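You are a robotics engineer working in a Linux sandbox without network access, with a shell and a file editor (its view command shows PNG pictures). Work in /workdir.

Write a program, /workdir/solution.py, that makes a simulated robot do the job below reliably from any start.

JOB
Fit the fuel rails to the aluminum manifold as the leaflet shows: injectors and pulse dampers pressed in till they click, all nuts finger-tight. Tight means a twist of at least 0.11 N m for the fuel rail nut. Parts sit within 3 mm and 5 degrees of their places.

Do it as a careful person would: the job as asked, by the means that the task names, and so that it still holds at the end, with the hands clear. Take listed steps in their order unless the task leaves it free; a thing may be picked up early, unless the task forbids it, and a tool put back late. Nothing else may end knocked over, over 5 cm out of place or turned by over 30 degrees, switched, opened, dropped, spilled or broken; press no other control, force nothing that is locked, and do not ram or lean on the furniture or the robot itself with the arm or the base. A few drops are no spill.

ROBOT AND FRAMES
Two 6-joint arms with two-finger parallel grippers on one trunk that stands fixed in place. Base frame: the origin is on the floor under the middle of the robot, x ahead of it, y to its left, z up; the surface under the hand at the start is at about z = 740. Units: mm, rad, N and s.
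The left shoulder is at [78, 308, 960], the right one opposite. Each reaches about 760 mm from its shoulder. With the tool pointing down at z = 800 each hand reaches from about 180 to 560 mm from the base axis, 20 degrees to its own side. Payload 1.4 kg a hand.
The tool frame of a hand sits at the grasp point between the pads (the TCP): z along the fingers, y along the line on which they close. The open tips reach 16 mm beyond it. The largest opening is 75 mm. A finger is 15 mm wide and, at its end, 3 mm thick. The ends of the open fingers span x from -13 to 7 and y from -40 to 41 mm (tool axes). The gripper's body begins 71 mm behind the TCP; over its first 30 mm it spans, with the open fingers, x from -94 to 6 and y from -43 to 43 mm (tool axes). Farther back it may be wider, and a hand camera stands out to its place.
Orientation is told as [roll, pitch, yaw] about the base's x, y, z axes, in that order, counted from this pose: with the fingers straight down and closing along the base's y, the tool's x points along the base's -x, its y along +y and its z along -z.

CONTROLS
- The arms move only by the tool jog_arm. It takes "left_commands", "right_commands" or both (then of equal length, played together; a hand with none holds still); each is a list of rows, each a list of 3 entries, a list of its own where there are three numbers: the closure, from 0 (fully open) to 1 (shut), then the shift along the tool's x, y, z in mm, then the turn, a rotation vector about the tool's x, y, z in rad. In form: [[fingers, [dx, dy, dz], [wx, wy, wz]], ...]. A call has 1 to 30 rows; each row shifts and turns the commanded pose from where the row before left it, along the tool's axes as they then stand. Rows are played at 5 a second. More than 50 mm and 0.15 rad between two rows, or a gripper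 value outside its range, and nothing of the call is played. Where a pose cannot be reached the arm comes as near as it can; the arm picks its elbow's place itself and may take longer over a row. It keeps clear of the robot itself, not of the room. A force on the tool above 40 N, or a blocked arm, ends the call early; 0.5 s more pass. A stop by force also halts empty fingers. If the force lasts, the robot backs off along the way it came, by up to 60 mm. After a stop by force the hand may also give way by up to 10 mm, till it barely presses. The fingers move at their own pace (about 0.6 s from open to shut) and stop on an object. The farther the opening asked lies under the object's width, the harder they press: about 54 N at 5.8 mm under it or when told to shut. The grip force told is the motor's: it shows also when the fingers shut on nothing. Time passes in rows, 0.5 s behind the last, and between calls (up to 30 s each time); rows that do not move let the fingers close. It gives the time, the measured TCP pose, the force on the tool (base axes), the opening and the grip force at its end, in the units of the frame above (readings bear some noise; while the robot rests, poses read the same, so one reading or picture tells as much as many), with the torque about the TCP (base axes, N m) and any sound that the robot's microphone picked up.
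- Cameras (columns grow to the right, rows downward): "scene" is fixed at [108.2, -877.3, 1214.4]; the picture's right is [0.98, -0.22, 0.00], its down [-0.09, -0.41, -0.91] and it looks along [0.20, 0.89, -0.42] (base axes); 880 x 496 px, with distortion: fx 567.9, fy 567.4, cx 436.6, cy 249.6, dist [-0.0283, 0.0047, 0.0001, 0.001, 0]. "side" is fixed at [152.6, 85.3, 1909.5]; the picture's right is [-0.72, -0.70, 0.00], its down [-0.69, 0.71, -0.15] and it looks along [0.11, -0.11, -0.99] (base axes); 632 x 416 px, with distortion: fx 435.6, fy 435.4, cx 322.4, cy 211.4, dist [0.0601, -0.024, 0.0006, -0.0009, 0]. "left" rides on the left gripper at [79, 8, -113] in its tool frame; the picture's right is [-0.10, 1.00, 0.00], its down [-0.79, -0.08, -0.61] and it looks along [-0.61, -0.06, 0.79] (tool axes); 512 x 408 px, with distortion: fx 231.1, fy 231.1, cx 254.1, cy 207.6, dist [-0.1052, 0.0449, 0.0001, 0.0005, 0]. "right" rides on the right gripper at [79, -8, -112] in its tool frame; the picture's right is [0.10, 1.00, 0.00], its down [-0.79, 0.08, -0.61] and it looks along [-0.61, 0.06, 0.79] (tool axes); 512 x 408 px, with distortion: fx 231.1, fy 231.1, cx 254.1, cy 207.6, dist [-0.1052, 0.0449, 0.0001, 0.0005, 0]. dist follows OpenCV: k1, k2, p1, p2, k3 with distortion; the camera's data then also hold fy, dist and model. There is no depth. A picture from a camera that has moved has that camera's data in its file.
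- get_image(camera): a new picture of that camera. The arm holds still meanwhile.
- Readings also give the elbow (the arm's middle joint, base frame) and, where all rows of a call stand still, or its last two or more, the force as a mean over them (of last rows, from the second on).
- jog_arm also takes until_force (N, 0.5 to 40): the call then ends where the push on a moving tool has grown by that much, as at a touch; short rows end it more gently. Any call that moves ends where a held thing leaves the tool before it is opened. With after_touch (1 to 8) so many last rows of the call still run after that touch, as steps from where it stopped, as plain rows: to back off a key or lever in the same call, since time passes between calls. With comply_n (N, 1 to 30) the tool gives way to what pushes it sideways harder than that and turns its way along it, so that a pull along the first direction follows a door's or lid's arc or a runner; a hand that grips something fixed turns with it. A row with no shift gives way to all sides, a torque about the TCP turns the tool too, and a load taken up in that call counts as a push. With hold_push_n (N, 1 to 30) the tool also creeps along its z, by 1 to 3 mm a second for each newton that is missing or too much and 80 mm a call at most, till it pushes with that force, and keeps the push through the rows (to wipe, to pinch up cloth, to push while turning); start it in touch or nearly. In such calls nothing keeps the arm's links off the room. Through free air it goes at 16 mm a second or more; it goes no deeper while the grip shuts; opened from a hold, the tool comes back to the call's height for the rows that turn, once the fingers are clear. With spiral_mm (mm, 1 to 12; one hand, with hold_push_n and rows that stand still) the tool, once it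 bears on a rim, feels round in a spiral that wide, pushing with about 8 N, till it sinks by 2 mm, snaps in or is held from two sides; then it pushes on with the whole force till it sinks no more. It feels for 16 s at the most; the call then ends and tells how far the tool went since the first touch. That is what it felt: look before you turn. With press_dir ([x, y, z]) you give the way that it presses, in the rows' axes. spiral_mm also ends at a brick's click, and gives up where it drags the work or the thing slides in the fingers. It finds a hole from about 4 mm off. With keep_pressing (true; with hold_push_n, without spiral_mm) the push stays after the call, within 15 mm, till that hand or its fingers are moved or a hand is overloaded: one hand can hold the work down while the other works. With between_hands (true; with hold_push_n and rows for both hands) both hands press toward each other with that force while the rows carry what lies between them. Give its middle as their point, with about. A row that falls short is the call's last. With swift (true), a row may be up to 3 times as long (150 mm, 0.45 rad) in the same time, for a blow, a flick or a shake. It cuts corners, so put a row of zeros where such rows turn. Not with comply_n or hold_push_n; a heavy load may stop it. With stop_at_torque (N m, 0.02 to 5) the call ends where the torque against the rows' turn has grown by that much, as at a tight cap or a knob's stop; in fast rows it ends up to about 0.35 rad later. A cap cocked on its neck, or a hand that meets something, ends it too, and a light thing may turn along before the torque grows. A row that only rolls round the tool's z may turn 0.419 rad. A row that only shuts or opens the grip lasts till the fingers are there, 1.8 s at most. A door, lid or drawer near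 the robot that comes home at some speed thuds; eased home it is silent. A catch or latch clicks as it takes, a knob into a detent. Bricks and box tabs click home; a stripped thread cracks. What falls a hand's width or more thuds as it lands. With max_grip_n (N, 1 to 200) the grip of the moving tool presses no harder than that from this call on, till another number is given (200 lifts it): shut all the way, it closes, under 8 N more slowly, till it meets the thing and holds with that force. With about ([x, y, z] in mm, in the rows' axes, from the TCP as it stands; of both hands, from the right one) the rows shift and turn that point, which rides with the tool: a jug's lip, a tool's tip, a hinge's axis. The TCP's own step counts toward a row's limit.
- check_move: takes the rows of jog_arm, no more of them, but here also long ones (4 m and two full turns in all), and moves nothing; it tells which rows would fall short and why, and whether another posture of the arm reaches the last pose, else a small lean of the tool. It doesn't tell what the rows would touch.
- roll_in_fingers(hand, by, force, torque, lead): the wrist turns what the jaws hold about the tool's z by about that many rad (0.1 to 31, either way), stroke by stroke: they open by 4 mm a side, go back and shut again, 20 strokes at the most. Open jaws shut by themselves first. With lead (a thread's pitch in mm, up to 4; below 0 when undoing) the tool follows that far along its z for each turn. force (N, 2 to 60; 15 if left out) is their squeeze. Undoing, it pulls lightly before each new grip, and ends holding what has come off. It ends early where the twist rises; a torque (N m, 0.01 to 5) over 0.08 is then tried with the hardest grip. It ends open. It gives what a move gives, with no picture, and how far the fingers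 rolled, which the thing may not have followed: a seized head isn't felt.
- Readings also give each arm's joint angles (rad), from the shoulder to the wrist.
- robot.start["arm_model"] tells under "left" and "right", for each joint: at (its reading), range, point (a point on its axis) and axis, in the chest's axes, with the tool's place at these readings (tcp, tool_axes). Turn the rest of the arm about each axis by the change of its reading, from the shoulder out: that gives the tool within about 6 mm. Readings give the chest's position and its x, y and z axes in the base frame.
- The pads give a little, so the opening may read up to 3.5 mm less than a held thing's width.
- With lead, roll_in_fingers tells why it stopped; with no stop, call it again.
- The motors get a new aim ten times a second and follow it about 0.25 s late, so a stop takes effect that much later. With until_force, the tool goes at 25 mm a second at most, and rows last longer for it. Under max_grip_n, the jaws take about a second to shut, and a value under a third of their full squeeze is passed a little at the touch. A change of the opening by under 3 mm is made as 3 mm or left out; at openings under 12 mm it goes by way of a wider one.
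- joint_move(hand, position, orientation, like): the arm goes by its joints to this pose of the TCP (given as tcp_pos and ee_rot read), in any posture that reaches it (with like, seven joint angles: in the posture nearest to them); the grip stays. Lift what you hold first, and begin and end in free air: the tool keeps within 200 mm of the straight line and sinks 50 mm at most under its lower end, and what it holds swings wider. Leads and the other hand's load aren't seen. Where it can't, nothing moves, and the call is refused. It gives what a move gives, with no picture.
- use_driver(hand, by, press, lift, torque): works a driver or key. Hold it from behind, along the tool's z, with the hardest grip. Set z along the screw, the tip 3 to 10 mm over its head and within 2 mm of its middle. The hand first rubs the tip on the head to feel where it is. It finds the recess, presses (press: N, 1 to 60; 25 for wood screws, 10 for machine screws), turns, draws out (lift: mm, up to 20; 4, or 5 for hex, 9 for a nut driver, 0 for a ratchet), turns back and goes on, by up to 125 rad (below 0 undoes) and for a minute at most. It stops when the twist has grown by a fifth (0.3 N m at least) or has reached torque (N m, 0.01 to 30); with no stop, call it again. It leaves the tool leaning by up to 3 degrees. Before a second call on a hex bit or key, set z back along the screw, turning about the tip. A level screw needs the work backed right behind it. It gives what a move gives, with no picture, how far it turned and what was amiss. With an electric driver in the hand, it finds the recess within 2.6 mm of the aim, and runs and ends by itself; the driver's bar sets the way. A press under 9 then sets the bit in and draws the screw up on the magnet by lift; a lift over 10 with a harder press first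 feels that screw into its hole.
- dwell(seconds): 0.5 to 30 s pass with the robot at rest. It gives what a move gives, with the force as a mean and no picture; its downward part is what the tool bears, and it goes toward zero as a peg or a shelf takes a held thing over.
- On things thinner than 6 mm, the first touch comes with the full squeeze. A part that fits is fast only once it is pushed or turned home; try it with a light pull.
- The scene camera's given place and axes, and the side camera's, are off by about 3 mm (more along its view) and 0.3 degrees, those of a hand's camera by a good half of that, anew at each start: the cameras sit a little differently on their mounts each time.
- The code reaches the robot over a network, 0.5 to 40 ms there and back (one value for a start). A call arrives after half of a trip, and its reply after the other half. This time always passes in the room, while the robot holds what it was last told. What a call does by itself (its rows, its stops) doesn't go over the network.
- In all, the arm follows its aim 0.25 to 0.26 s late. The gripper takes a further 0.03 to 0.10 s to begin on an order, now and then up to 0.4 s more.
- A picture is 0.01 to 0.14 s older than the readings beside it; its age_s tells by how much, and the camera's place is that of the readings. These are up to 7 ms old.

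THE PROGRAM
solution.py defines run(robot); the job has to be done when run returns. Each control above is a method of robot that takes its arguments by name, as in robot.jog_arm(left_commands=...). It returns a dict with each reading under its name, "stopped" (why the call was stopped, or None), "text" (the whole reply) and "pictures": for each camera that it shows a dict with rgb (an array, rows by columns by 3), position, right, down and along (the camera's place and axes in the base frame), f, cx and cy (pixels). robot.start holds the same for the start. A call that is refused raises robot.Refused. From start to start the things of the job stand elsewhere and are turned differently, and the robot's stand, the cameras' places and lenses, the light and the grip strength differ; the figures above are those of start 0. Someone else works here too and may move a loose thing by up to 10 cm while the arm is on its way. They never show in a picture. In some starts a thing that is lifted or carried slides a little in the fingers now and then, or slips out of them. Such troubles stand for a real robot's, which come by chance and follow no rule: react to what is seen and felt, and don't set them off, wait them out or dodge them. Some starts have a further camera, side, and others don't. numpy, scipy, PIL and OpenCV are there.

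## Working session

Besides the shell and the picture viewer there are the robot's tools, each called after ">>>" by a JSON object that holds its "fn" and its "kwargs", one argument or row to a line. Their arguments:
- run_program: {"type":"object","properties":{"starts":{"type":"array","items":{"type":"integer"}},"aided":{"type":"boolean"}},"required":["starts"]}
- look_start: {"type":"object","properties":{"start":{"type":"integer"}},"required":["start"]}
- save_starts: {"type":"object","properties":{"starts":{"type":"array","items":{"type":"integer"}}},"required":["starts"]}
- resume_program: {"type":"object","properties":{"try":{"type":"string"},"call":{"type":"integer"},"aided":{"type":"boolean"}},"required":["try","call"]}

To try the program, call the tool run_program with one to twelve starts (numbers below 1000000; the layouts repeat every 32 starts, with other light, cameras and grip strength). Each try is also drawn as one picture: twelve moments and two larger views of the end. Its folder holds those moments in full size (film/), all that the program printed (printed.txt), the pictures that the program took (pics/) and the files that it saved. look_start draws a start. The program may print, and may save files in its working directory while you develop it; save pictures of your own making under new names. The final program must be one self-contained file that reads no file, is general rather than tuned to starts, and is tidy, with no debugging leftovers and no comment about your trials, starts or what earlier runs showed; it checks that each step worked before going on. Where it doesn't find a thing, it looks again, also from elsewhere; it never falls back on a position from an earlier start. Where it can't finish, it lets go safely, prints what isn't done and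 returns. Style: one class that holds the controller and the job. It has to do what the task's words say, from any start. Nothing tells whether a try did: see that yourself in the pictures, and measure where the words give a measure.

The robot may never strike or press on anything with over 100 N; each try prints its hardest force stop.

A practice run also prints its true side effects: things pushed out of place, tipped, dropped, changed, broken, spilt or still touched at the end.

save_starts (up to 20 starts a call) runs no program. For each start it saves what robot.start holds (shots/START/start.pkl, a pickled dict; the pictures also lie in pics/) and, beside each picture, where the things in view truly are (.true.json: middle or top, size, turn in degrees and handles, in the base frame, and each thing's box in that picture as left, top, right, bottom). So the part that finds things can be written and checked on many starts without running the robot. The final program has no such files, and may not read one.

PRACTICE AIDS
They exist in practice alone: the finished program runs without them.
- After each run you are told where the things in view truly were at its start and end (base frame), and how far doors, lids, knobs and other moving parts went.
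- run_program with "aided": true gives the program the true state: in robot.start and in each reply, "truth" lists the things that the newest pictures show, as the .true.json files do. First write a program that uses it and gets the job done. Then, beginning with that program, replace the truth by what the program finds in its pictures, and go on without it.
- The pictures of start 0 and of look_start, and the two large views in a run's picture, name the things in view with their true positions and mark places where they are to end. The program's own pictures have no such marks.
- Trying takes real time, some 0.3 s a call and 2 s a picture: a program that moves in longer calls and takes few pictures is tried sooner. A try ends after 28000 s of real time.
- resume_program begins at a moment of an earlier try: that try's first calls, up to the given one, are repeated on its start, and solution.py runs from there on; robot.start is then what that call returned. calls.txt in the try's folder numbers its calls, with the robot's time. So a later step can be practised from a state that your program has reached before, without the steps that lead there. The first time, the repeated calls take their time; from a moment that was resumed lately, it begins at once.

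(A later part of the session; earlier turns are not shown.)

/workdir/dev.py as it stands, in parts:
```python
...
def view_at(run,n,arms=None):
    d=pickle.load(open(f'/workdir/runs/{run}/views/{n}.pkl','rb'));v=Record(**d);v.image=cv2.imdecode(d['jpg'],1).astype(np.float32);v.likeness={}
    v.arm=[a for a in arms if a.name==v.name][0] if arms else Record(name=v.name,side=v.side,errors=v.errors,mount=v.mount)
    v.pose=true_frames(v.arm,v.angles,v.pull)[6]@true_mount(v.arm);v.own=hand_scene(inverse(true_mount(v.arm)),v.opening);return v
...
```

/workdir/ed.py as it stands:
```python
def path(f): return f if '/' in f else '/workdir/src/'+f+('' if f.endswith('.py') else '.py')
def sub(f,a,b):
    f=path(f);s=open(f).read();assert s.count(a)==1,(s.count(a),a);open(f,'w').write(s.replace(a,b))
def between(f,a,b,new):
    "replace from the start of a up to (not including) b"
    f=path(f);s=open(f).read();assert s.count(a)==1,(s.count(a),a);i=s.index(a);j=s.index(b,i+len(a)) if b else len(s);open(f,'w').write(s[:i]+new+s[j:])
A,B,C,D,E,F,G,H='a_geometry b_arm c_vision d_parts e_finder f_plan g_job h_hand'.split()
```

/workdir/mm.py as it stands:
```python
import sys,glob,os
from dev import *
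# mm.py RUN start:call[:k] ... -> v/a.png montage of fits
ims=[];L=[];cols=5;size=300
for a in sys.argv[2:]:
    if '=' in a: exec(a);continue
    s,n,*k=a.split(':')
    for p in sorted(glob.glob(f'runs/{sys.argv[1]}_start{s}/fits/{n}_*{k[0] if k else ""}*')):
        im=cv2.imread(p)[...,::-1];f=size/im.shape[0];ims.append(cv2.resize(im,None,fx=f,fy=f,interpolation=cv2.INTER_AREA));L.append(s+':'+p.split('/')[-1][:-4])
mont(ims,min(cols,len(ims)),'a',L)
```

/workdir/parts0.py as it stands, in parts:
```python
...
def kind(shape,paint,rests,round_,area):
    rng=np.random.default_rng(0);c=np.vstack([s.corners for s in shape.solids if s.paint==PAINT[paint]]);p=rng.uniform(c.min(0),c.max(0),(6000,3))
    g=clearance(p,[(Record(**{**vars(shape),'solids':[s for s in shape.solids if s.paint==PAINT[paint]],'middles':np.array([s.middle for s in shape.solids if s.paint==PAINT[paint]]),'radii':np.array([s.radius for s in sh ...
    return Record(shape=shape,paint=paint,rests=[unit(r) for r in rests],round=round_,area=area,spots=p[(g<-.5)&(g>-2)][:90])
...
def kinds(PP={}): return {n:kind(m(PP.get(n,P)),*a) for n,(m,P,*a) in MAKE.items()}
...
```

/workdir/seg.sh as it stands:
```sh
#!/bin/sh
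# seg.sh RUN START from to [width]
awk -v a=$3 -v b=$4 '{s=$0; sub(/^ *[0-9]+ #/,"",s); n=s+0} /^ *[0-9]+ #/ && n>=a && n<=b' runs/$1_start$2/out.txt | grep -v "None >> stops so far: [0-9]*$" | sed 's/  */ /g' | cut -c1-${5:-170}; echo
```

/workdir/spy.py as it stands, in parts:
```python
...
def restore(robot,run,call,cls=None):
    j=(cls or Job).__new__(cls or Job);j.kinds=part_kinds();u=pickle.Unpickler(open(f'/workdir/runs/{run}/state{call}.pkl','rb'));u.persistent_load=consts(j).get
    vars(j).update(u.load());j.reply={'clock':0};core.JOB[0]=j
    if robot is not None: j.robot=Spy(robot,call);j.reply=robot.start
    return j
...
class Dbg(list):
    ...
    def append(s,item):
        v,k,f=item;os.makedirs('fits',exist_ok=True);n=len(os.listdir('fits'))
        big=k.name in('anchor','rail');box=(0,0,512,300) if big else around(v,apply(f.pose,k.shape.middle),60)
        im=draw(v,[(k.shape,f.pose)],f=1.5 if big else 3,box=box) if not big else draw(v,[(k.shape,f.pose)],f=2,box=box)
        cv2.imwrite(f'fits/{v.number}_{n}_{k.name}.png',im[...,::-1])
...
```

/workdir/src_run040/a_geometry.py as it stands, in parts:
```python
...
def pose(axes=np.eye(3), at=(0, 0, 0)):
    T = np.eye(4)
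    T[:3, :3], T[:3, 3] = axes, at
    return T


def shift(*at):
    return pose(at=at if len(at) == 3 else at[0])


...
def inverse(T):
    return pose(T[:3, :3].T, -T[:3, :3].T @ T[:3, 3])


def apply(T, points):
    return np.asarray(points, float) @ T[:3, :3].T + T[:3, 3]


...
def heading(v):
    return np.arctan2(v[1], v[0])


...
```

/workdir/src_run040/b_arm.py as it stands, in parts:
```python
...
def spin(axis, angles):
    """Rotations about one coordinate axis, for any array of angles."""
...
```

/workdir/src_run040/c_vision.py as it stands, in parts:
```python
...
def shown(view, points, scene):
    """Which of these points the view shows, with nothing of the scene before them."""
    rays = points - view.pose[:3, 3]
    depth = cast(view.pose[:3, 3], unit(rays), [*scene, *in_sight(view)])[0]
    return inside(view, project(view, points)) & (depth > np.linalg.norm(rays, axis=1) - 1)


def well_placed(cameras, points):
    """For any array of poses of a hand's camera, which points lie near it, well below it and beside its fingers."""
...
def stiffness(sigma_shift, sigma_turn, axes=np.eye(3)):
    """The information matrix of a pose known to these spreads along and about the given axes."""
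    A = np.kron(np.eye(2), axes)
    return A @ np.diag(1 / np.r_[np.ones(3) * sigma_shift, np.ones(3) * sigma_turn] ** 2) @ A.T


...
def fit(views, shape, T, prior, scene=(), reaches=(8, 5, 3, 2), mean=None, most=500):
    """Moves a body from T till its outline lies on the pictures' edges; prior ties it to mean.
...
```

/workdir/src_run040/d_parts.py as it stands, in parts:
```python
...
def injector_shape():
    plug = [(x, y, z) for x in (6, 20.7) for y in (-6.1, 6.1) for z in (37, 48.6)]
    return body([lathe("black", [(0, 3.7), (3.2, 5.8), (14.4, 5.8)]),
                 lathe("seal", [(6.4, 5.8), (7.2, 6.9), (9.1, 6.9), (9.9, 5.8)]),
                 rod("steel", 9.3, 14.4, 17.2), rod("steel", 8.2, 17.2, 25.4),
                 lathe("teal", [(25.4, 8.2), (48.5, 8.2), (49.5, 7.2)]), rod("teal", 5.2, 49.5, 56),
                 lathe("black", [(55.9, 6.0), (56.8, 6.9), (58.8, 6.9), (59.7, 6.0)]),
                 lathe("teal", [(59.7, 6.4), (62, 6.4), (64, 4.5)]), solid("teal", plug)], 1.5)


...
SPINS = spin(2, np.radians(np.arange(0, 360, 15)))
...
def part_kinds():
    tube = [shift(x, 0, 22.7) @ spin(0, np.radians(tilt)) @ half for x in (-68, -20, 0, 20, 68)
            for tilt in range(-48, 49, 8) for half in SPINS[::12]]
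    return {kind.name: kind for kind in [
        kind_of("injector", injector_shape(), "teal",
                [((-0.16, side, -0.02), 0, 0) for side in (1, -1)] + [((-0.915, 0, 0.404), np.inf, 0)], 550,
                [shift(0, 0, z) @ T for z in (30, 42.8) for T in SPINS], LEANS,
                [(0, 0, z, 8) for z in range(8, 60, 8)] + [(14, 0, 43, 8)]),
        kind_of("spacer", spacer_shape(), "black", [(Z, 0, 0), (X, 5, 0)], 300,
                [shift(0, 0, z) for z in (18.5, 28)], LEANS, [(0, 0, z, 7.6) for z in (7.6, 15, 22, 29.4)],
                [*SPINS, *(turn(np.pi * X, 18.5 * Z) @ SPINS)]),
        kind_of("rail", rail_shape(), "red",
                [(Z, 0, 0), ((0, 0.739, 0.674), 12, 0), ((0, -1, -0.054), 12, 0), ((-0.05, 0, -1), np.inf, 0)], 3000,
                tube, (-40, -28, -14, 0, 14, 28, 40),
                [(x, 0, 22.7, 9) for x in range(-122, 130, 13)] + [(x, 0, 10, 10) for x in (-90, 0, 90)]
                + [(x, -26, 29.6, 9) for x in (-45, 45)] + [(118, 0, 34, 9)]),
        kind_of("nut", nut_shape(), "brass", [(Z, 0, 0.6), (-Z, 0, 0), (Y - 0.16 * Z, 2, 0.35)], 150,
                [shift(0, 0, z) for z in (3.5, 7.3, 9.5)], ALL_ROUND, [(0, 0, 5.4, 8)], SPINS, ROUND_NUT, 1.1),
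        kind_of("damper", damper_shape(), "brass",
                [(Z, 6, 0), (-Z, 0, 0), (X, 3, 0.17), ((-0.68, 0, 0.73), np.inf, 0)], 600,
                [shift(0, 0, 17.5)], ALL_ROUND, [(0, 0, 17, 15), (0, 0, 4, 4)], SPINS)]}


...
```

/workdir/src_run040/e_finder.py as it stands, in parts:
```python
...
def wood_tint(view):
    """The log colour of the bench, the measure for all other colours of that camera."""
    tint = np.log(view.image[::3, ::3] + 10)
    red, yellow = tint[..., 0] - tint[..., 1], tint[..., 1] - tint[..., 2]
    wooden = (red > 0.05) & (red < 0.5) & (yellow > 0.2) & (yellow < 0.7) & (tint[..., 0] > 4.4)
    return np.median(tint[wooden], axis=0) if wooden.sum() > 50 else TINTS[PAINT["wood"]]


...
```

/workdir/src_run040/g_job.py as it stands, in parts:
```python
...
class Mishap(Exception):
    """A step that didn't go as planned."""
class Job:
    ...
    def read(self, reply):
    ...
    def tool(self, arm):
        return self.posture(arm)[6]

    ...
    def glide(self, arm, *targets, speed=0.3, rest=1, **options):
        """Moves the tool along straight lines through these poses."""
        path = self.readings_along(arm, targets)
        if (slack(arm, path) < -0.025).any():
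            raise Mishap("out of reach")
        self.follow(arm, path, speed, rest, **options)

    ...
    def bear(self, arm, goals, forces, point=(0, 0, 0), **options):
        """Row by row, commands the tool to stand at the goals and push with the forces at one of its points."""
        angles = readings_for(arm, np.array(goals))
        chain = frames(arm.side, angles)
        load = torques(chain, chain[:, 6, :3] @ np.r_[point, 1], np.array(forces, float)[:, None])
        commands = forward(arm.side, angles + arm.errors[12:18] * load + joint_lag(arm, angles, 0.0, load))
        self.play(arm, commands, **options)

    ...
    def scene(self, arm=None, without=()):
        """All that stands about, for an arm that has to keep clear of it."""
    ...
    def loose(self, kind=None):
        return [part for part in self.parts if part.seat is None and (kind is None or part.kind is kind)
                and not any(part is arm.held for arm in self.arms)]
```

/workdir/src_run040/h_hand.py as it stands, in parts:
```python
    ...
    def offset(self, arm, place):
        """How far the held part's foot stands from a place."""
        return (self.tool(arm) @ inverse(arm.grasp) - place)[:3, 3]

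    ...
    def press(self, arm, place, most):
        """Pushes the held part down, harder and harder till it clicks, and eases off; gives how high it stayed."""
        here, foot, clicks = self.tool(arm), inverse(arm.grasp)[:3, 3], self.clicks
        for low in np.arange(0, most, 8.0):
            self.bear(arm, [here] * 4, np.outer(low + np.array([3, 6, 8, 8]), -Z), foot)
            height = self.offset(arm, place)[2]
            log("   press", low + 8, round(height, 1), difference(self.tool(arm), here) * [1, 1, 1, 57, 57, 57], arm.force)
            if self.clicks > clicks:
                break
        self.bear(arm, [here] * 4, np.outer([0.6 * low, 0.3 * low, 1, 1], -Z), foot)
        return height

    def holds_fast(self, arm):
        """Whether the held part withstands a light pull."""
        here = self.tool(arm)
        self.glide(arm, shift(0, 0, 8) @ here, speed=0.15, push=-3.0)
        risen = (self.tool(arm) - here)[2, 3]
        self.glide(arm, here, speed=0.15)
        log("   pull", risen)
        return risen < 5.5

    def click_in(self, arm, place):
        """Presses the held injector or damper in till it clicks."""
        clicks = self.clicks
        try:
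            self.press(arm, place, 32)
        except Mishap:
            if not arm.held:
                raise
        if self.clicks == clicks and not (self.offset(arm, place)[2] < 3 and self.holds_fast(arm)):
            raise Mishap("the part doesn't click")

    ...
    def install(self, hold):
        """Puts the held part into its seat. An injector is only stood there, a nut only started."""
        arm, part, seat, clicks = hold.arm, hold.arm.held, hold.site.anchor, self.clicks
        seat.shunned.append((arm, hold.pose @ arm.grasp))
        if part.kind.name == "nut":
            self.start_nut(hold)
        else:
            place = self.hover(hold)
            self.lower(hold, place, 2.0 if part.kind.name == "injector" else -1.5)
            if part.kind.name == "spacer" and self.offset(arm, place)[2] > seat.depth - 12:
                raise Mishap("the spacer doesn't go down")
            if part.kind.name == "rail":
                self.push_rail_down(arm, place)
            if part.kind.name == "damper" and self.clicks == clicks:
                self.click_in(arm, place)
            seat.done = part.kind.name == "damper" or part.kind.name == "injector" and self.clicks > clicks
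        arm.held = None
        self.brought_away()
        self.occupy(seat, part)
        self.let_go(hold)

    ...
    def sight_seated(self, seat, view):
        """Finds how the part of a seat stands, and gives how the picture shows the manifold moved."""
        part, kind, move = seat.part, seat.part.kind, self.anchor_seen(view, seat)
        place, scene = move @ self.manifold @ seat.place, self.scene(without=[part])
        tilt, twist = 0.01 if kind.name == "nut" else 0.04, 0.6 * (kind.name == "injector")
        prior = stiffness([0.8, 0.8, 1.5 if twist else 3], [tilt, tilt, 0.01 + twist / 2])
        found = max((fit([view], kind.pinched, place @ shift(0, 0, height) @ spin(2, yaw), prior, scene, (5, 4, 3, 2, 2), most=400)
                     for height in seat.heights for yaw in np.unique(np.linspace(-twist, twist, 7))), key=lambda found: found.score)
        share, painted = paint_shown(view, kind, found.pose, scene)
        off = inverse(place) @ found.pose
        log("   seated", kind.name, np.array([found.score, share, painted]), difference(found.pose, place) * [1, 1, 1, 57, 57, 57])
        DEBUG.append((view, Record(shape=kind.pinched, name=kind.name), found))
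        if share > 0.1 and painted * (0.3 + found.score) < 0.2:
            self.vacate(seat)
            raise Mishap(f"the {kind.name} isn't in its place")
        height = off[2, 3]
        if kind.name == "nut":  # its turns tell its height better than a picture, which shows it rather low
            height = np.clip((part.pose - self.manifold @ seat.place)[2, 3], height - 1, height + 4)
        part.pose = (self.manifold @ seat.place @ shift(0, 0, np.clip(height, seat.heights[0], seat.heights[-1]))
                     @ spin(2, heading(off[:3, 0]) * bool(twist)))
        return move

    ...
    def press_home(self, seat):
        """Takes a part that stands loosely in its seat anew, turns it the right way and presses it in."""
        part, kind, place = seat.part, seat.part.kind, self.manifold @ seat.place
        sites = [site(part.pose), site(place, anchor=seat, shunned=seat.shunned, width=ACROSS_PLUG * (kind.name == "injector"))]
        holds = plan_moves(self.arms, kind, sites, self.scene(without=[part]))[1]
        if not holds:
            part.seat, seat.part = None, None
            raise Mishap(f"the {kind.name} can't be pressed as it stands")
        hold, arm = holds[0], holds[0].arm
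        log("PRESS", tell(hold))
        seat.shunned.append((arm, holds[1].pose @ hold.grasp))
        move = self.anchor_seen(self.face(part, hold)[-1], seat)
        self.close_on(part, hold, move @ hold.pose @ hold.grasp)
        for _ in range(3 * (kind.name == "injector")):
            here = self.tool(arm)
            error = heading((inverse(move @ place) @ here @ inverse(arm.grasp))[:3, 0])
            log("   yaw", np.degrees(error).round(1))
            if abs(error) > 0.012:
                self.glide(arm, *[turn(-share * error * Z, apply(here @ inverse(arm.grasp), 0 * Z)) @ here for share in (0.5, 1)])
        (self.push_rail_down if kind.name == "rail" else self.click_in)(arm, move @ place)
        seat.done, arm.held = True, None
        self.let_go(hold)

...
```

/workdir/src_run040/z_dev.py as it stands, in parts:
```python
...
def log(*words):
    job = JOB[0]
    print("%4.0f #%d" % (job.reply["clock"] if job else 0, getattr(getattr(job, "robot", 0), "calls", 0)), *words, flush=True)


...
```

```bash
cd /workdir; grep "out of reach, appr" runs/040_start*/out.txt runs/038_start*/out.txt | cut -c1-260 | head -12; echo; ./seg.sh 040 53 480 492 200 | grep -v settle; echo =====50; ./seg.sh 040 50 86 97 130 | grep -v settle;  ./seg.sh 040 50 186 193 130 | grep -v settle; ./seg.sh 040 50 222 232 130 | grep -v settle; ./seg.sh 040 50 470 560 140 | grep -v "settle\|sweep"; grep -h "   pull" runs/040_start*/out.txt | awk '{printf "%.1f ", $4}'
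```

```text
runs/040_start47/out.txt:1321 #736 jog_arm None >> left hand out of reach, approached as far as the arm can: row 1 (row 1: the arm can't take that pose from this posture; short by 0.0 mm and 0.07 rad)
runs/040_start47/out.txt:1379 #759 jog_arm None >> left hand out of reach, approached as far as the arm can: row 1 (row 1: the arm can't take that pose from this posture; short by 0.0 mm and 0.052 rad)
runs/040_start47/out.txt:1678 #877 jog_arm None >> left hand out of reach, approached as far as the arm can: row 1 (row 1: the arm can't take that pose from this posture; short by 0.0 mm and 0.07 rad)
runs/040_start47/out.txt:1712 #892 jog_arm None >> left hand out of reach, approached as far as the arm can: row 1 (row 1: the arm can't take that pose from this posture; short by 0.0 mm and 0.052 rad)
runs/040_start47/out.txt:1740 #901 jog_arm None >> left hand out of reach, approached as far as the arm can: row 1 (row 1: the arm can't take that pose from this posture; short by 0.0 mm and 0.052 rad)
runs/040_start53/out.txt: 649 #346 jog_arm None >> right hand out of reach, approached as far as the arm can: row 1 (row 1: the arm would meet the robot's body; short by 10.0 mm and 0.035 rad)
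runs/038_start33/out.txt: 671 #361 jog_arm None >> right hand out of reach, approached as far as the arm can: row 3 (row 3: the arm would meet the robot's body; short by 3.0 mm and 0.017 rad)
runs/038_start33/out.txt:1556 #823 jog_arm None >> right hand out of reach, approached as far as the arm can: row 1 (row 1: the arm can't take that pose from this posture; short by 0.0 mm and 0.07 rad)
runs/038_start35/out.txt: 700 #365 jog_arm None >> right hand out of reach, approached as far as the arm can: row 2 (row 2: the arm would meet the robot's body; short by 10.0 mm and 0.035 rad) / heard: snap
runs/038_start36/out.txt:1524 #843 jog_arm None >> left hand out of reach, approached as far as the arm can: row 1 (row 1: the arm can't take that pose from this posture; short by 0.0 mm and 0.052 rad)
runs/038_start36/out.txt:1536 #850 jog_arm None >> left hand out of reach, approached as far as the arm can: row 1 (row 1: the arm can't take that pose from this posture; short by 0.0 mm and 0.07 rad)
runs/038_start36/out.txt:1549 #858 jog_arm None >> left hand out of reach, approached as far as the arm can: row 1 (row 1: the arm can't take that pose from this posture; short by 0.0 mm and 0.052 rad)

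 930 #480 press 8.0 1.0 [-1.69 0.09 -1.07 -0.07 0.17 0.22] [2.3 1.5 7.2]
 931 #481 press 16.0 -0.2 [-1.9 -0.42 -2.26 -0.07 0.12 0.28] [ 3.1 -0.1 14.8]
 932 #482 press 24.0 -2.6 [-4.19 -2.1 -4.65 -0.23 0.29 0.35] [ 1.9 -0.9 22.9]
 934 #483 press 32.0 -6.6 [-5.84 -3.68 -8.56 -0.84 0.91 0.33] [-0.2 -0.9 28.6]
 938 #486 pull 16.86664678032264
 938 #486 MISHAP finish the part doesn't click
 944 #490 anchor 0.82 660 [-1.62 -0.71 0.11 -0.11 0.28 -0.07]
 944 #490 seated injector [0. 1. 0.] [ 0.01 0. 2. -0.17 -0.07 -34.19]
 944 #490 MISHAP finish the injector isn't in its place

=====50
 203 #89 confirm injector 0.56 [0.6 0.51] [-3.07 -0.51 0.34]
 208 #93 shut 29.0 29.8 15 [-0.17 -0.42 0.07]
 209 #95 grasp 7 0.44 85 [-0.69 -0.1 -1.42] [-1.44 3.95 1.45]
 209 #95 PLAN 8.0 l@rack[379 258] t0 l54 w28.7 | r@rack[379 258] t0 l45 w28.9 | r@seat[519 -91] t0 l45 w28.9
 209 #96 jog_arm stopped in row 8 (left hand): the held thing left the tool; the commanded pose is now the measured one >> heard: 
 214 #97 MISHAP deliver the part has left the fingers

 378 #189 shut 29.0 29.8 12 [0.32 1.79 0.15]
 379 #191 grasp 7 0.47 96 [ 0.32 -0.45 -1.54] [-2.62 1.2 1.03]
 379 #191 PLAN 6.3 l@rack[379 320] t0 l51 w29.0 | l@rack[379 320] t0 l33 w28.9 | l@seat[519 -1] t0 l33 w28.9
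 379 #192 jog_arm stopped in row 8 (left hand): the held thing left the tool; the commanded pose is now the measured one >> heard:
 383 #193 MISHAP deliver the part has left the fingers

 447 #223 confirm injector 0.71 [0.72] [0.27 1.04 0.44]
 453 #228 shut 29.0 29.8 12 [-0.28 0.94 -1.85]
 455 #230 grasp 0 0.73 155 [-0.38 -0.08 -0.74] [-0.49 1.02 0.29]
 455 #230 PLAN 6.6 l@rack[437 258] t0 l65 w29.0 | l@rack[437 258] t0 l24 w29.8 | l@seat[519 -1] t0 l24 w29.8
 455 #231 jog_arm stopped in row 7 (left hand): the held thing left the tool; the commanded pose is now the measured one >> stoppe
 458 #232 MISHAP deliver the part has left the fingers

 855 #475 shut 28.7 29.8 12 [-0.48 -0.76 -0.19]
 856 #477 grasp 0 0.68 149 [-0.01 -0.19 -0.03] [0.67 1.2 0.46]
 856 #477 PLAN 6.3 l@rack[495 320] t0 l56 w28.7 | l@rack[495 320] t0 l24 w16.4 | l@seat[387 -1] t0 l24 w16.4
 864 #480 anchor 0.29 124 [-1.78 3.37 1.52 -0.05 -0. 1.46]
 864 #480 grasp 0 0.58 129 [-0.13 0.02 0.29] [0.32 0.33 0.18]
 870 #485 peck 1 -0.24 [-0.6 0. 0. ] [ 1.68 5.35 -2.92] [-5.7 -0.9 4.3]
 872 #486 deeper [ 7.16 2.42 -3.26] [-2.6 0.7 6.5]
 878 #491 peck 2 -0.24 [-1.74 -2.67 0. ] [ 0.03 -2.37 -2.49] [-0.3 1.7 4.2]
 879 #492 deeper [ 1.89 -1.4 -3.35] [ 0.8 -0.3 3.9]
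 885 #497 peck 3 -0.24 [-2.15 -1.88 0. ] [-0.15 -1.29 -2.87] [-2.2 0. 3.5]
 886 #498 deeper [ 1.2 -0.3 -2.9] [-4.3 -2.4 4.2]
 891 #502 peck 4 -0.24 [-2.71 -1.36 0. ] [-0.51 0.7 -2.86] [-0.2 0.6 4.2]
 893 #503 deeper [ 1.79 1.08 -3.17] [-2.2 -0.7 6.9]
 899 #508 peck 5 -0.24 [-3.65 -1.66 0. ] [-4.01 -3.24 -2.87] [-4. -1.9 3.3]
 900 #509 deeper [-0.86 1.38 -3.26] [-2.5 -0.1 5.8]
 901 #510 MISHAP deliver the part doesn't go into its place
 902 #511 PLAN 6.3 l@rack[495 320] t0 l55 w28.7 | l@rack[495 320] t0 l24 w16.4 | l@seat[387 -1] t0 l24 w16.4
 904 #513 anchor 0.23 124 [ 0.13 0.32 -0.54 -0.01 -0.01 0.02]
 904 #513 grasp 0 0.57 130 [-0.04 -0.04 -0.01] [0.24 0.13 0.18]
 914 #516 aside 18 [-0.05 -0.76 0.65] 0.72 0.87
 923 #518 anchor 0.63 86 [-3.79 1.78 -2.02 -0.04 -0.02 0.2 ]
 923 #518 depth 4.12 0.5
 928 #522 peck 1 -0.0 [0. 0. 0.] [ 1.5 0.12 -7.52] [-0.2 0. 3.7]
 928 #522 IN injector 1 [ 1.5 0.12 -7.52]
 929 #523 down [ 1.8 -1.95 -0.15 0.11 -0.39 -0.21] [0.4 2.1 2.6]
 932 #525 PLAN injector [3.73] l@[495 321] t0 l24 w16.4 | l@seat[387 -1] t0 l24 w16.4
 939 #527 confirm injector 0.6 [0.61] [ 2.68 -0.52 0.35]
 944 #531 shut 15.8 16.4 18 [-0.88 -0.2 -0.64]
 945 #533 grasp 0 0.58 124 [-0.46 -0.02 0.13] [-0.4 -4.2 -0.13]
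 945 #533 PLAN 2.1 l@seat[387 -1] t0 l28 w15.8
 952 #535 anchor 0.71 515 [-0.05 -0.75 -0.02 0.02 -0.04 -0.17]
 952 #535 grasp 4 0.55 116 [ 0.17 -0.08 0.46] [-0.37 -1.42 0.23]
 957 #539 peck 1 -0.66 [-0.6 0. 0. ] [-1.46 0.17 -5.25] [-1. -0.3 3.1]
 958 #540 deeper [-0.08 1.95 -9.28] [-0.6 0.9 2.2]
 958 #540 IN injector 1 [-1.95 -0.18 -9.28]
 959 #541 down [-0.11 1.26 4.27 0.12 -0.08 0.09] [ 1. -0.2 4.4]
 964 #545 anchor 0.86 505 [ 0.56 0.02 0.78 0.08 -0.06 -0.06]
 964 #545 seated injector [0.54 1. 0.98] [ 0.05 0.11 2.12 -0.35 -0.25 8.99]
 964 #545 PRESS r@[387 -1] t0 l0 w28.9
 975 #548 anchor 0.71 543 [ 0.48 1.06 -0.13 0.19 -0.2 -0.05]
 984 #555 shut 28.7 28.9 18 [1.89 0.54 1.86]
 984 #555 yaw 9.5
 986 #556 yaw 0.3
 986 #556 yaw 0.3
 987 #557 press 8.0 0.7 [-1.13 0.56 -1.56 -0.32 -0.11 0.25] [-2.6 -1.8 5.6]
 987 #558 jog_arm None >> heard: snap
 989 #558 press 16.0 -2.2 [-0.96 -0.05 -4.4 -0.31 -0.12 0.24] [ 0.1 0.3 14.2]

2.7 27.9 27.6 28.9 27.4 27.7 27.1 26.9 28.7 29.1 29.6 30.2 30.6 32.4 33.2 32.6 2.7 2.0 2.3 3.0 3.3 0.8 1.7 0.5 2.8 1.0 0.7 18.3 16.9 
```

```bash
cd /workdir; ./seg.sh 040 50 559 700 140 | grep -v "settle\|sweep\|anchor" | tail -32; for s in $(seq 44 55); do echo -n "$s: "; grep "PRESS\|DONE inj\|  press" runs/040_start$s/out.txt | awk '/PRESS/{p=1} / press /{l=$4} /DONE/{printf "%s ", p?l:"DIRECT"; p=0}'; echo; done; sed -n '/^def mask_known/,/^def touches/p' src/e_finder.py | head -70
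```

```text
 992 #561 DONE injector
1084 #608 MISHAP fetch no part is within reach
1195 #664 drift [0.8 0.08 0.07]
1195 #666 drift [0.7 0.18 0.07]
1196 #668 drift [0.8 0.08 0.17]
1197 #670 drift [0.7 0.08 0.17]
1220 #683 MISHAP fetch no part is within reach
1223 #685 inspect injector [422.25 147.74 751.56] 0.12 {('injector', 0.0): 12, ('injector', 0.5): 12}
1256 #699 MISHAP fetch no part is within reach

44: 16.0 24.0 24.0 24.0 24.0 24.0 
45: 24.0 24.0 16.0 16.0 24.0 24.0 
46: 8.0 16.0 16.0 24.0 24.0 24.0 
47: 24.0 24.0 16.0 24.0 24.0 24.0 
48: 24.0 16.0 16.0 24.0 24.0 24.0 
49: 24.0 24.0 24.0 24.0 24.0 24.0 
50: 16.0 24.0 24.0 16.0 16.0 
51: 24.0 24.0 16.0 16.0 24.0 24.0 
52: 24.0 24.0 24.0 16.0 24.0 24.0 
53: 16.0 24.0 24.0 24.0 24.0 
54: 24.0 24.0 24.0 24.0 24.0 24.0 
55: 16.0 24.0 24.0 16.0 24.0 24.0 
def mask_known(view, scene, bench):
    """Marks the pixels that show known things other than wood, or what lies off the bench."""
    columns, rows = np.meshgrid(np.arange(0, view.size[0] + 3, 4.0), np.arange(0, view.size[1] + 3, 4.0))
    eye, spots = view.pose[:3, 3], on_level(view, np.c_[columns.ravel(), rows.ravel()] + 1.5, BENCH + 12)
    known = bench_margin(bench, spots) < -10
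    known[~known] = cast(eye, unit(spots[~known] - eye), [*scene, *in_sight(view)])[1] != PAINT["wood"]
    known = np.kron(known.reshape(rows.shape), np.ones((4, 4))).astype(np.uint8)
    view.known = cv2.dilate(known, np.ones((5, 5), np.uint8))[:view.size[1], :view.size[0]] > 0


def patches(view, kind, reach):
    """The patches that have a kind's colour and size and show nothing known, with their middles and some pixels."""
    mask = ((likeness(view, kind.paint) > 0.5) & ~view.known).astype(np.uint8)
    count, labels, stats, middles = cv2.connectedComponentsWithStats(cv2.morphologyEx(mask, cv2.MORPH_OPEN, np.ones((3, 3))))
    found = []
    for k in range(1, count):
        spot = on_level(view, middles[k], BENCH + 18)[0]
        distance = np.linalg.norm(spot - view.pose[:3, 3])
        area = stats[k, cv2.CC_STAT_AREA] * (distance / view.focal[0]) ** 2
        if distance < reach and 0.35 * kind.area < area < 9 * kind.area:
            pixels = np.argwhere(labels == k)[:, ::-1]
            found.append(Record(middle=middles[k], spot=spot, area=area, scale=view.focal[0] / distance, box=stats[k, :4],
                                pixels=pixels[np.random.default_rng(0).permutation(len(pixels))[:50]]))
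    return found


def touches(view, part, patch):
```

```bash
cd /workdir; ./seg.sh 040 44 795 912 130 | grep -v "settle\|sweep\|pull" ; ./seg.sh 040 48 425 436 130| grep -v settle; ./seg.sh 040 45 600 625 130| grep -v settle
```

```text
1576 #796 grasp 7 0.5 26 [ 1.87 -0.05 0.67] [ 0.04 -0.83 0.01]
1576 #796 PLAN 3.3 l@seat[539 48] t0 l46 w11.9
1576 #796 RANGE [390. 120.]
1588 #799 anchor 0.62 179 [-0.22 -1. 0.38 0.04 0.02 -0.15]
1588 #799 grasp 7 0.41 29 [-0.17 -0.06 -0. ] [0.04 0.51 0.01]
1593 #803 peck 1 -0.26 [-0.6 0. 0. ] [ 0.68 -2.21 1.72] [-3.5 2.3 3.9]
1596 #804 screwed [ 1.61 -3.92 2.85]
1608 #810 peck 2 -0.26 [-1.24 1.1 0. ] [ 0.89 -1.71 1.91] [ 0.5 -1.4 5.2]
1611 #811 screwed [ 1.66 -3.63 2.67]
1623 #817 peck 3 -0.26 [-1.94 1.67 0. ] [-0.06 -0.61 1.77] [-0.1 1.5 2.9]
1626 #818 screwed [ 1.52 -3.24 2.44]
1638 #824 peck 4 -0.26 [-2.72 1.82 0. ] [-1.09 -1.16 1.39] [-1.4 0.7 3.5]
1641 #825 screwed [ 0.76 -4.28 2.39]
1645 #828 MISHAP deliver the part doesn't go into its place
1646 #829 PLAN 3.3 l@seat[539 48] t0 l45 w11.9
1646 #829 RANGE [390. 120.]
1649 #831 anchor 0.62 172 [ 0.23 -1.31 0.27 -0.1 0.12 -0.07]
1649 #831 grasp 7 0.44 28 [0.32 0.04 0. ] [-0.02 -0.99 -0.01]
1654 #835 peck 1 -0.27 [-0.6 -0. 0. ] [ 1.54 -2.55 2.02] [ 0.6 -2.8 4.2]
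1657 #836 screwed [ 3.02 -4.55 2.55]
1670 #843 peck 2 -0.27 [-1.67 1.27 0. ] [-0.96 -0.11 1.49] [-2.9 2. 2.8]
1673 #844 screwed [ 0.84 -2.83 2.98]
1684 #849 peck 3 -0.27 [-0.55 1.31 0. ] [1.28 0.16 1.94] [ 5.8 -6. 0.8]
1687 #850 screwed [ 2.26 -1.87 2.47]
1700 #857 peck 4 -0.27 [-3.37 1.27 0. ] [-0.31 -0.24 2.07] [-2.1 0.7 4.7]
1703 #858 screwed [ 1.39 -3.69 2.63]
1707 #861 MISHAP deliver the part doesn't go into its place
1708 #862 PLAN 3.9 l@seat[539 48] t0 l46 w11.9
1708 #862 RANGE [390. 120.]
1711 #864 anchor 0.61 177 [ 0.15 -1.26 0.35 -0.06 0.07 -0.12]
1711 #864 grasp 7 0.44 27 [ 0.11 0.01 -0.02] [ 0.03 -0.6 -0.05]
1714 #866 peck 1 -0.25 [-0.6 0. 0. ] [ 1.08 -2.07 1.53] [ 1.7 -1.7 4.6]
1717 #867 screwed [ 2.67 -3.61 2.64]
1731 #874 peck 2 -0.25 [-1.44 1.04 0. ] [-0.39 -1.51 1.63] [-0.7 -1.9 4.7]
1734 #875 screwed [ 1.3 -3.97 2.67]
1744 #880 peck 3 -0.25 [-1.71 1.74 0. ] [-0.79 -0.29 1.73] [-2.8 1.4 4.3]
1748 #881 screwed [ 1.35 -3.52 2.69]
1762 #889 peck 4 -0.25 [-0.31 1.86 0. ] [ 0.61 -0.29 1.61] [ 4.3 -6.6 4. ]
1765 #890 screwed [ 2.16 -2.8 2.42]
1769 #893 MISHAP deliver the part doesn't go into its place
1770 #894 PLAN 5.3 l@seat[539 48] t0 l47 w11.9
1786 #903 PLAN nut [ 7.19 7.13 12.15] r@[ 339 -303] t0 l45 w14.2 | r@seat[539 48] t0 l45 w14.2
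1801 #909 confirm nut 0.44 [0.45 0.5 ] [ 0.07 0.38 -0.48]

 822 #429 shut 29.2 29.8 12 [-1.56 -0.81 -2.21]
 824 #431 grasp 0 0.63 156 [-0.69 -0.06 -0.08] [0.17 2.54 0.14]
 824 #431 PLAN 6.3 l@rack[543 327] t0 l54 w29.2 | l@rack[543 327] t0 l24 w16.4 | l@seat[433 4] t0 l24 w16.4
 832 #434 anchor 0.16 127 [ 0.65 0. -0.05 -0.01 -0.01 -0.36]
 832 #434 MISHAP deliver the place for the part isn't where it was
 836 #436 sweep left 463 103 124

1158 #604 peck 1 -0.38 [-0.6 0. 0. ] [ 5.74 -1.52 -2.77] [-0.2 0.8 2.5]
1159 #605 deeper [ 2.67 5.19 -3.58] [1.2 1.5 3.8]
1168 #612 peck 2 -0.38 [-3.77 0.76 0. ] [ 1.58 4.74 -3.02] [0.8 2.6 2.7]
1170 #613 deeper [-5.11 2.4 -6.92] [-1.9 2.5 3.3]
1170 #613 IN spacer 2 [ 1.29 5.5 -6.92]
1171 #614 down [-4.22 5.46 31.94 2.2 -1.46 1.2 ] [0.4 1.9 4. ]
1176 #618 anchor 0.74 340 [-0.73 0.72 0.18 -0.05 0.1 0.3 ]
1176 #618 seated spacer [0.1 0.79 0.16] [-0.01 -0.07 9.82 0.29 -0.08 0. ]
1176 #618 MISHAP finish the spacer isn't in its place
1185 #621 sweep left 12 10 5
1185 #621 PLAN spacer [5.43] l@[531 153] t90 l40 w15.2 | l@seat[494 108] t0 l50 w15.2
1191 #625 confirm spacer 0.57 [0.8 0.33] [0.04 2.53 1.07]
```

```bash
cd /workdir; cat > p3.py <<'EOF'
from ed import *
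sub(D,"for y in (-6.1, 6.1) for z in (37, 48.6)","for y in (-7, 7) for z in (37, 48.6)")
sub(D,"for x in (6, 20.7)","for x in (4, 20.7)")
between(H,'''        """Whether the held part withstands a light pull."""''','''    def click_in''','''        """Whether the held part withstands a light pull and a firmer one."""
        here = self.tool(arm)
        for pull in (0.0, 2.5):
            self.glide(arm, shift(0, 0, 8) @ here, speed=0.15, push=-pull)
            risen = (self.tool(arm) - here)[2, 3]
            if risen > 5.3:
                break
        self.glide(arm, here, speed=0.15)
        log("   pull", risen, pull)
        return risen <= 5.3

''')
sub(H,"""        for low in np.arange(0, most, 8.0):
            self.bear(arm, [here] * 4, np.outer(low + np.array([3, 6, 8, 8]), -Z), foot)""","""        for low in np.arange(0, most, 8.0):
            self.bear(arm, [here] * 4, np.outer(np.minimum(low + np.array([3, 6, 8, 8]), most), -Z), foot)""")
sub(H,"self.press(arm, place, 32)","self.press(arm, place, 38)")
sub(H,"""        tilt, twist = 0.01 if kind.name == "nut" else 0.04, 0.6 * (kind.name == "injector")
        prior = stiffness([0.8, 0.8, 1.5 if twist else 3], [tilt, tilt, 0.01 + twist / 2])
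        found = max((fit([view], kind.pinched, place @ shift(0, 0, height) @ spin(2, yaw), prior, scene, (5, 4, 3, 2, 2), most=400)
                     for height in seat.heights for yaw in np.unique(np.linspace(-twist, twist, 7))), key=lambda found: found.score)
""","""        tilt, twist = 0.01 if kind.name == "nut" else 0.04, kind.name == "injector"
        prior = stiffness([0.8, 0.8, 1.5 if twist else 3], [tilt, tilt, 0.3 if twist else 0.01])
        found = max((fit([view], kind.pinched, place @ shift(0, 0, height) @ T, prior, scene, (5, 4, 3, 2, 2), most=400)
                     for height in seat.heights for T in SPINS[:None if twist else 1]), key=lambda found: found.score)
""")
sub(H,"heading(off[:3, 0]) * bool(twist)","heading(off[:3, 0]) * twist")
sub(H,"""        (self.push_rail_down if kind.name == "rail" else self.click_in)(arm, move @ place)
""","""        if abs(heading((inverse(place) @ part.pose)[:3, 0])) > 0.3:
            raise Mishap("the injector had to be turned far, and needs another look")
        (self.push_rail_down if kind.name == "rail" else self.click_in)(arm, move @ place)
""")
EOF
PYTHONPATH=/workdir python3 p3.py
cat > t46.py <<'EOF'
"side-rest tilt with the wider plug"
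from t43 import *
def one(s):
    run=f'040_start{s}';call=min(int(re.findall(r'state(\d+)',p)[0]) for p in glob.glob(f'runs/{run}/state*.pkl'))
    j=restore(None,run,call);core.log=lambda *a:0;R=[]
    N=[int(m) for m in re.findall(r'#(\d+) (?:sweep|   inspect)',open(f'runs/{run}/out.txt').read()) if int(m)<=call]
    V=[view_at(run,n,j.arms) for n in N if os.path.exists(f'runs/{run}/views/{n}.pkl')];k=j.kinds['injector']
    for v in V: v.wood=wood_tint(v)
    for p in j.loose(k):
        P=apply(p.pose,k.spots);W=[v for v in V if well_placed(v.pose,P).all() and shown(v,P,j.scene(without=[p])).all()]
        if len(W)>1 and abs(p.pose[2,1])>.9:
            f=fit(W,k.shape,p.pose,stiffness(4,.2),j.scene(without=[p]),(4,3,2,2,2),most=300);R.append([f.score,*(f.pose[2,:3]*[1,np.sign(f.pose[2,1]),1]),apply(f.pose,k.shape.corners)[:,2].min()])
    return R
if __name__=='__main__':
    R=np.array(sum(mp.Pool(2).map(one,range(44,56)),[]));print(len(R),np.median(R,0).round(3).tolist(),R.std(0))
EOF
timeout 200 python3 t46.py; grep -h -B0 -A1 "IN spacer" runs/0{38,40}_start*/out.txt | grep down | sed 's/.*down \[//; s/\].*//' | awk '{printf "(%.1f %.0f) ", sqrt($1*$1+$2*$2), $3}'; echo; cat crop.py; ./seg.sh 040 50 80 89 130 | grep PLAN; ./seg.sh 040 50 170 189 130 | grep PLAN;  ./seg.sh 040 50 193 223 130 | grep "PLAN\|MISH"
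```

```text
32 [0.626, -0.141, 0.989, -0.023, 738.788] [0.06 0.05 0.01 0.02 1.57]
(0.9 -0) (0.6 -1) (1.0 0) (0.2 1) (1.1 -0) (1.2 0) (3.1 1) (1.7 1) (1.1 -1) (0.9 -0) (1.8 0) (2.1 0) (0.3 -0) (2.2 0) (1.1 -0) (2.2 0) (1.1 0) (1.7 30) (1.3 1) (2.3 1) (1.3 29) (2.6 29) (1.5 1) (1.0 -0) (1.8 0) (1.9 19) (0.8 -1) (0.5 0) (0.7 3) (3.0 2) (0.6 0) (0.9 0) (0.9 0) (1.0 1) (0.8 0) (0.3 0) (0.7 -0) (1.7 0) (6.9 32) (0.5 1) (1.0 1) (1.9 1) (1.0 -1) (2.6 28) (1.9 1) (2.2 22) (2.8 2) (1.2 2) (1.4 -0) (1.3 1) 
import sys,glob
from spy import *
# crop.py RUN_start:x,y,z ... : nearest views of a point (as the job believed)
def best_views(run,P,k=3,upto=130):
    out=[]
    for n in numbers(run):
        if n>upto: break
        d=pickle.load(open(f'runs/{run}/views/{n}.pkl','rb'));v=Record(**d);v.arm=Record(side=v.side,errors=v.errors,mount=v.mount);v.pose=true_frames(v.arm,v.angles,v.pull)[6]@true_mount(v.arm)
        u=project(v,np.array([P]))[0]
        if n>20 and inside(v,u,25) and (u[1]<215 or abs(u[0]-256)>170): out.append((np.linalg.norm(v.pose[:3,3]-P),n))
    return [n for _,n in sorted(out)[:k]]
if __name__=='__main__':
  ims=[];L=[];k=2;cols=8;r=24;upto=130
  for a in sys.argv[1:]:
    if '=' in a: exec(a);continue
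    run,p=a.split(':');run=run.replace('_','_start');P=np.array(eval(p),float)
    for n in best_views(run,P,k,upto):
        v=view_at(run,n);D=np.linalg.norm(v.pose[:3,3]-P);R=int(r*231/D);im=zoom(u8(v),*around(v,P,R),4)
        ims.append(cv2.resize(im,(200,200)));L.append(f'{a.split(":")[0]} {n} {D:.0f} {(v.pose[2,3]-P[2])/D:.1f}')
  mont(ims,cols,'a',L)
 191 #84 PLAN injector [11.08] l@[564 201] t91 l41 w29.8 | l@rack[379 320] t0 l50 w29.8 | l@rack[379 320] t0 l45 w28.9 | l@seat[51
 355 #175 PLAN injector [10.69 16.71 11.11] l@[654 350] t91 l42 w29.8 | l@rack[379 320] t0 l50 w29.8 | l@rack[379 320] t0 l33 w28.
 383 #193 MISHAP deliver the part has left the fingers
 403 #203 PLAN injector [10.94 8.49 10.79] l@[598 324] t66 l42 w16.4 | l@rack[495 258] t0 l24 w16.4 | l@rack[495 258] t0 l40 w28.9
 415 #209 MISHAP fetch the part isn't where it was
 415 #209 PLAN injector [10.94 10.79 12.05] l@[422 451] t91 l26 w29.8 | l@rack[495 258] t0 l66 w29.8 | l@rack[495 258] t0 l33 w28.
 432 #217 MISHAP fetch the fingers don't get round the part
 440 #221 PLAN injector [11.02 12.05 16.92] l@[256 338] t91 l26 w29.8 | l@rack[437 258] t0 l66 w29.8 | l@rack[437 258] t0 l24 w29.
```

```bash
cd /workdir; python3 - <<'EOF'
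from ed import *
sub(D,"((-0.16, side, -0.02), 0, 0)","((-0.12, side, -0.02), 0, 0)")
sub(H,"""            if part.kind.name == "spacer" and self.offset(arm, place)[2] > seat.depth - 12:
                raise Mishap("the spacer doesn't go down")
""","""            *aside, height = self.offset(arm, place)
            if part.kind.name == "spacer" and height > (seat.depth - 12 if np.hypot(*aside) < 4.8 else 12):
                raise Mishap("the spacer doesn't go down")
""")
EOF
python3 crop.py "k=8;r=45;upto=900" 040_50:418,140,759 "k=8" 040_53:330,-2,786; cp v/a.png v/b.png; python3 mm.py 040 50:209 50:213 50:223 2>&1 | tail -1; ./seg.sh 040 50 193 217 150 | grep -v "settle"; ./seg.sh 040 53 490 530 150 | grep -v "settle\|sweep"
```

```text
 383 #193 MISHAP deliver the part has left the fingers
 385 #195 sweep left 14 13 14
 385 #195 gone injector [537.41 247.57 750.14]
 394 #198 sweep left 98 65 77
 396 #200 sweep left 21 14 15
 399 #202 sweep left 6 5 6
 403 #203 PLAN injector [10.94 8.49 10.79] l@[598 324] t66 l42 w16.4 | l@rack[495 258] t0 l24 w16.4 | l@rack[495 258] t0 l40 w28.9 | l@seat[519 -1] t0
 410 #207 confirm injector 0.05 [0.22 0.03] [-2.97 0.54 -1.44]
 415 #209 inspect injector [566.75 323.91 751.75] 0.24 {('injector', 0.5): 12, ('injector', 0.0): 12}
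 415 #209 MISHAP fetch the part isn't where it was
 415 #209 PLAN injector [10.94 10.79 12.05] l@[422 451] t91 l26 w29.8 | l@rack[495 258] t0 l66 w29.8 | l@rack[495 258] t0 l33 w28.9 | l@seat[519 -1] t
 425 #211 confirm injector 0.69 [0.69] [-0.18 -2.03 -0.06]
 432 #217 blocked [-2.65 3.34 -8.08]
 432 #217 MISHAP fetch the fingers don't get round the part

 944 #490 anchor 0.82 660 [-1.62 -0.71 0.11 -0.11 0.28 -0.07]
 944 #490 seated injector [0. 1. 0.] [ 0.01 0. 2. -0.17 -0.07 -34.19]
 944 #490 MISHAP finish the injector isn't in its place
 997 #509 PLAN injector [20.2 20.05] l@[ 340 -103] t91 l6 w29.8 | l@[302 474] t91 l6 w29.8 | l@[302 474] t91 l41 w29.8 | l@rack[328 376] t0 l50 w29.8 
1014 #511 confirm injector 0.63 [0.63] [ 0.97 -1.65 -0. ]
1024 #519 blocked [ 0.81 -5.21 -8.54]
1024 #519 MISHAP fetch the fingers don't get round the part
1036 #524 inspect injector [ 315.07 -123.41 748.82] 0.82 {('injector', 0.0): 12}
1036 #524 PLAN injector [20.19 23.29] l@[610 427] t91 l48 w18.5 | l@[268 561] t91 l48 w18.5 | l@[268 561] t91 l35 w29.8 | l@rack[444 376] t0 l57 w29.8
1060 #529 confirm injector 0.41 [0.52 0.27] [-2.19 1.85 0.31]
```

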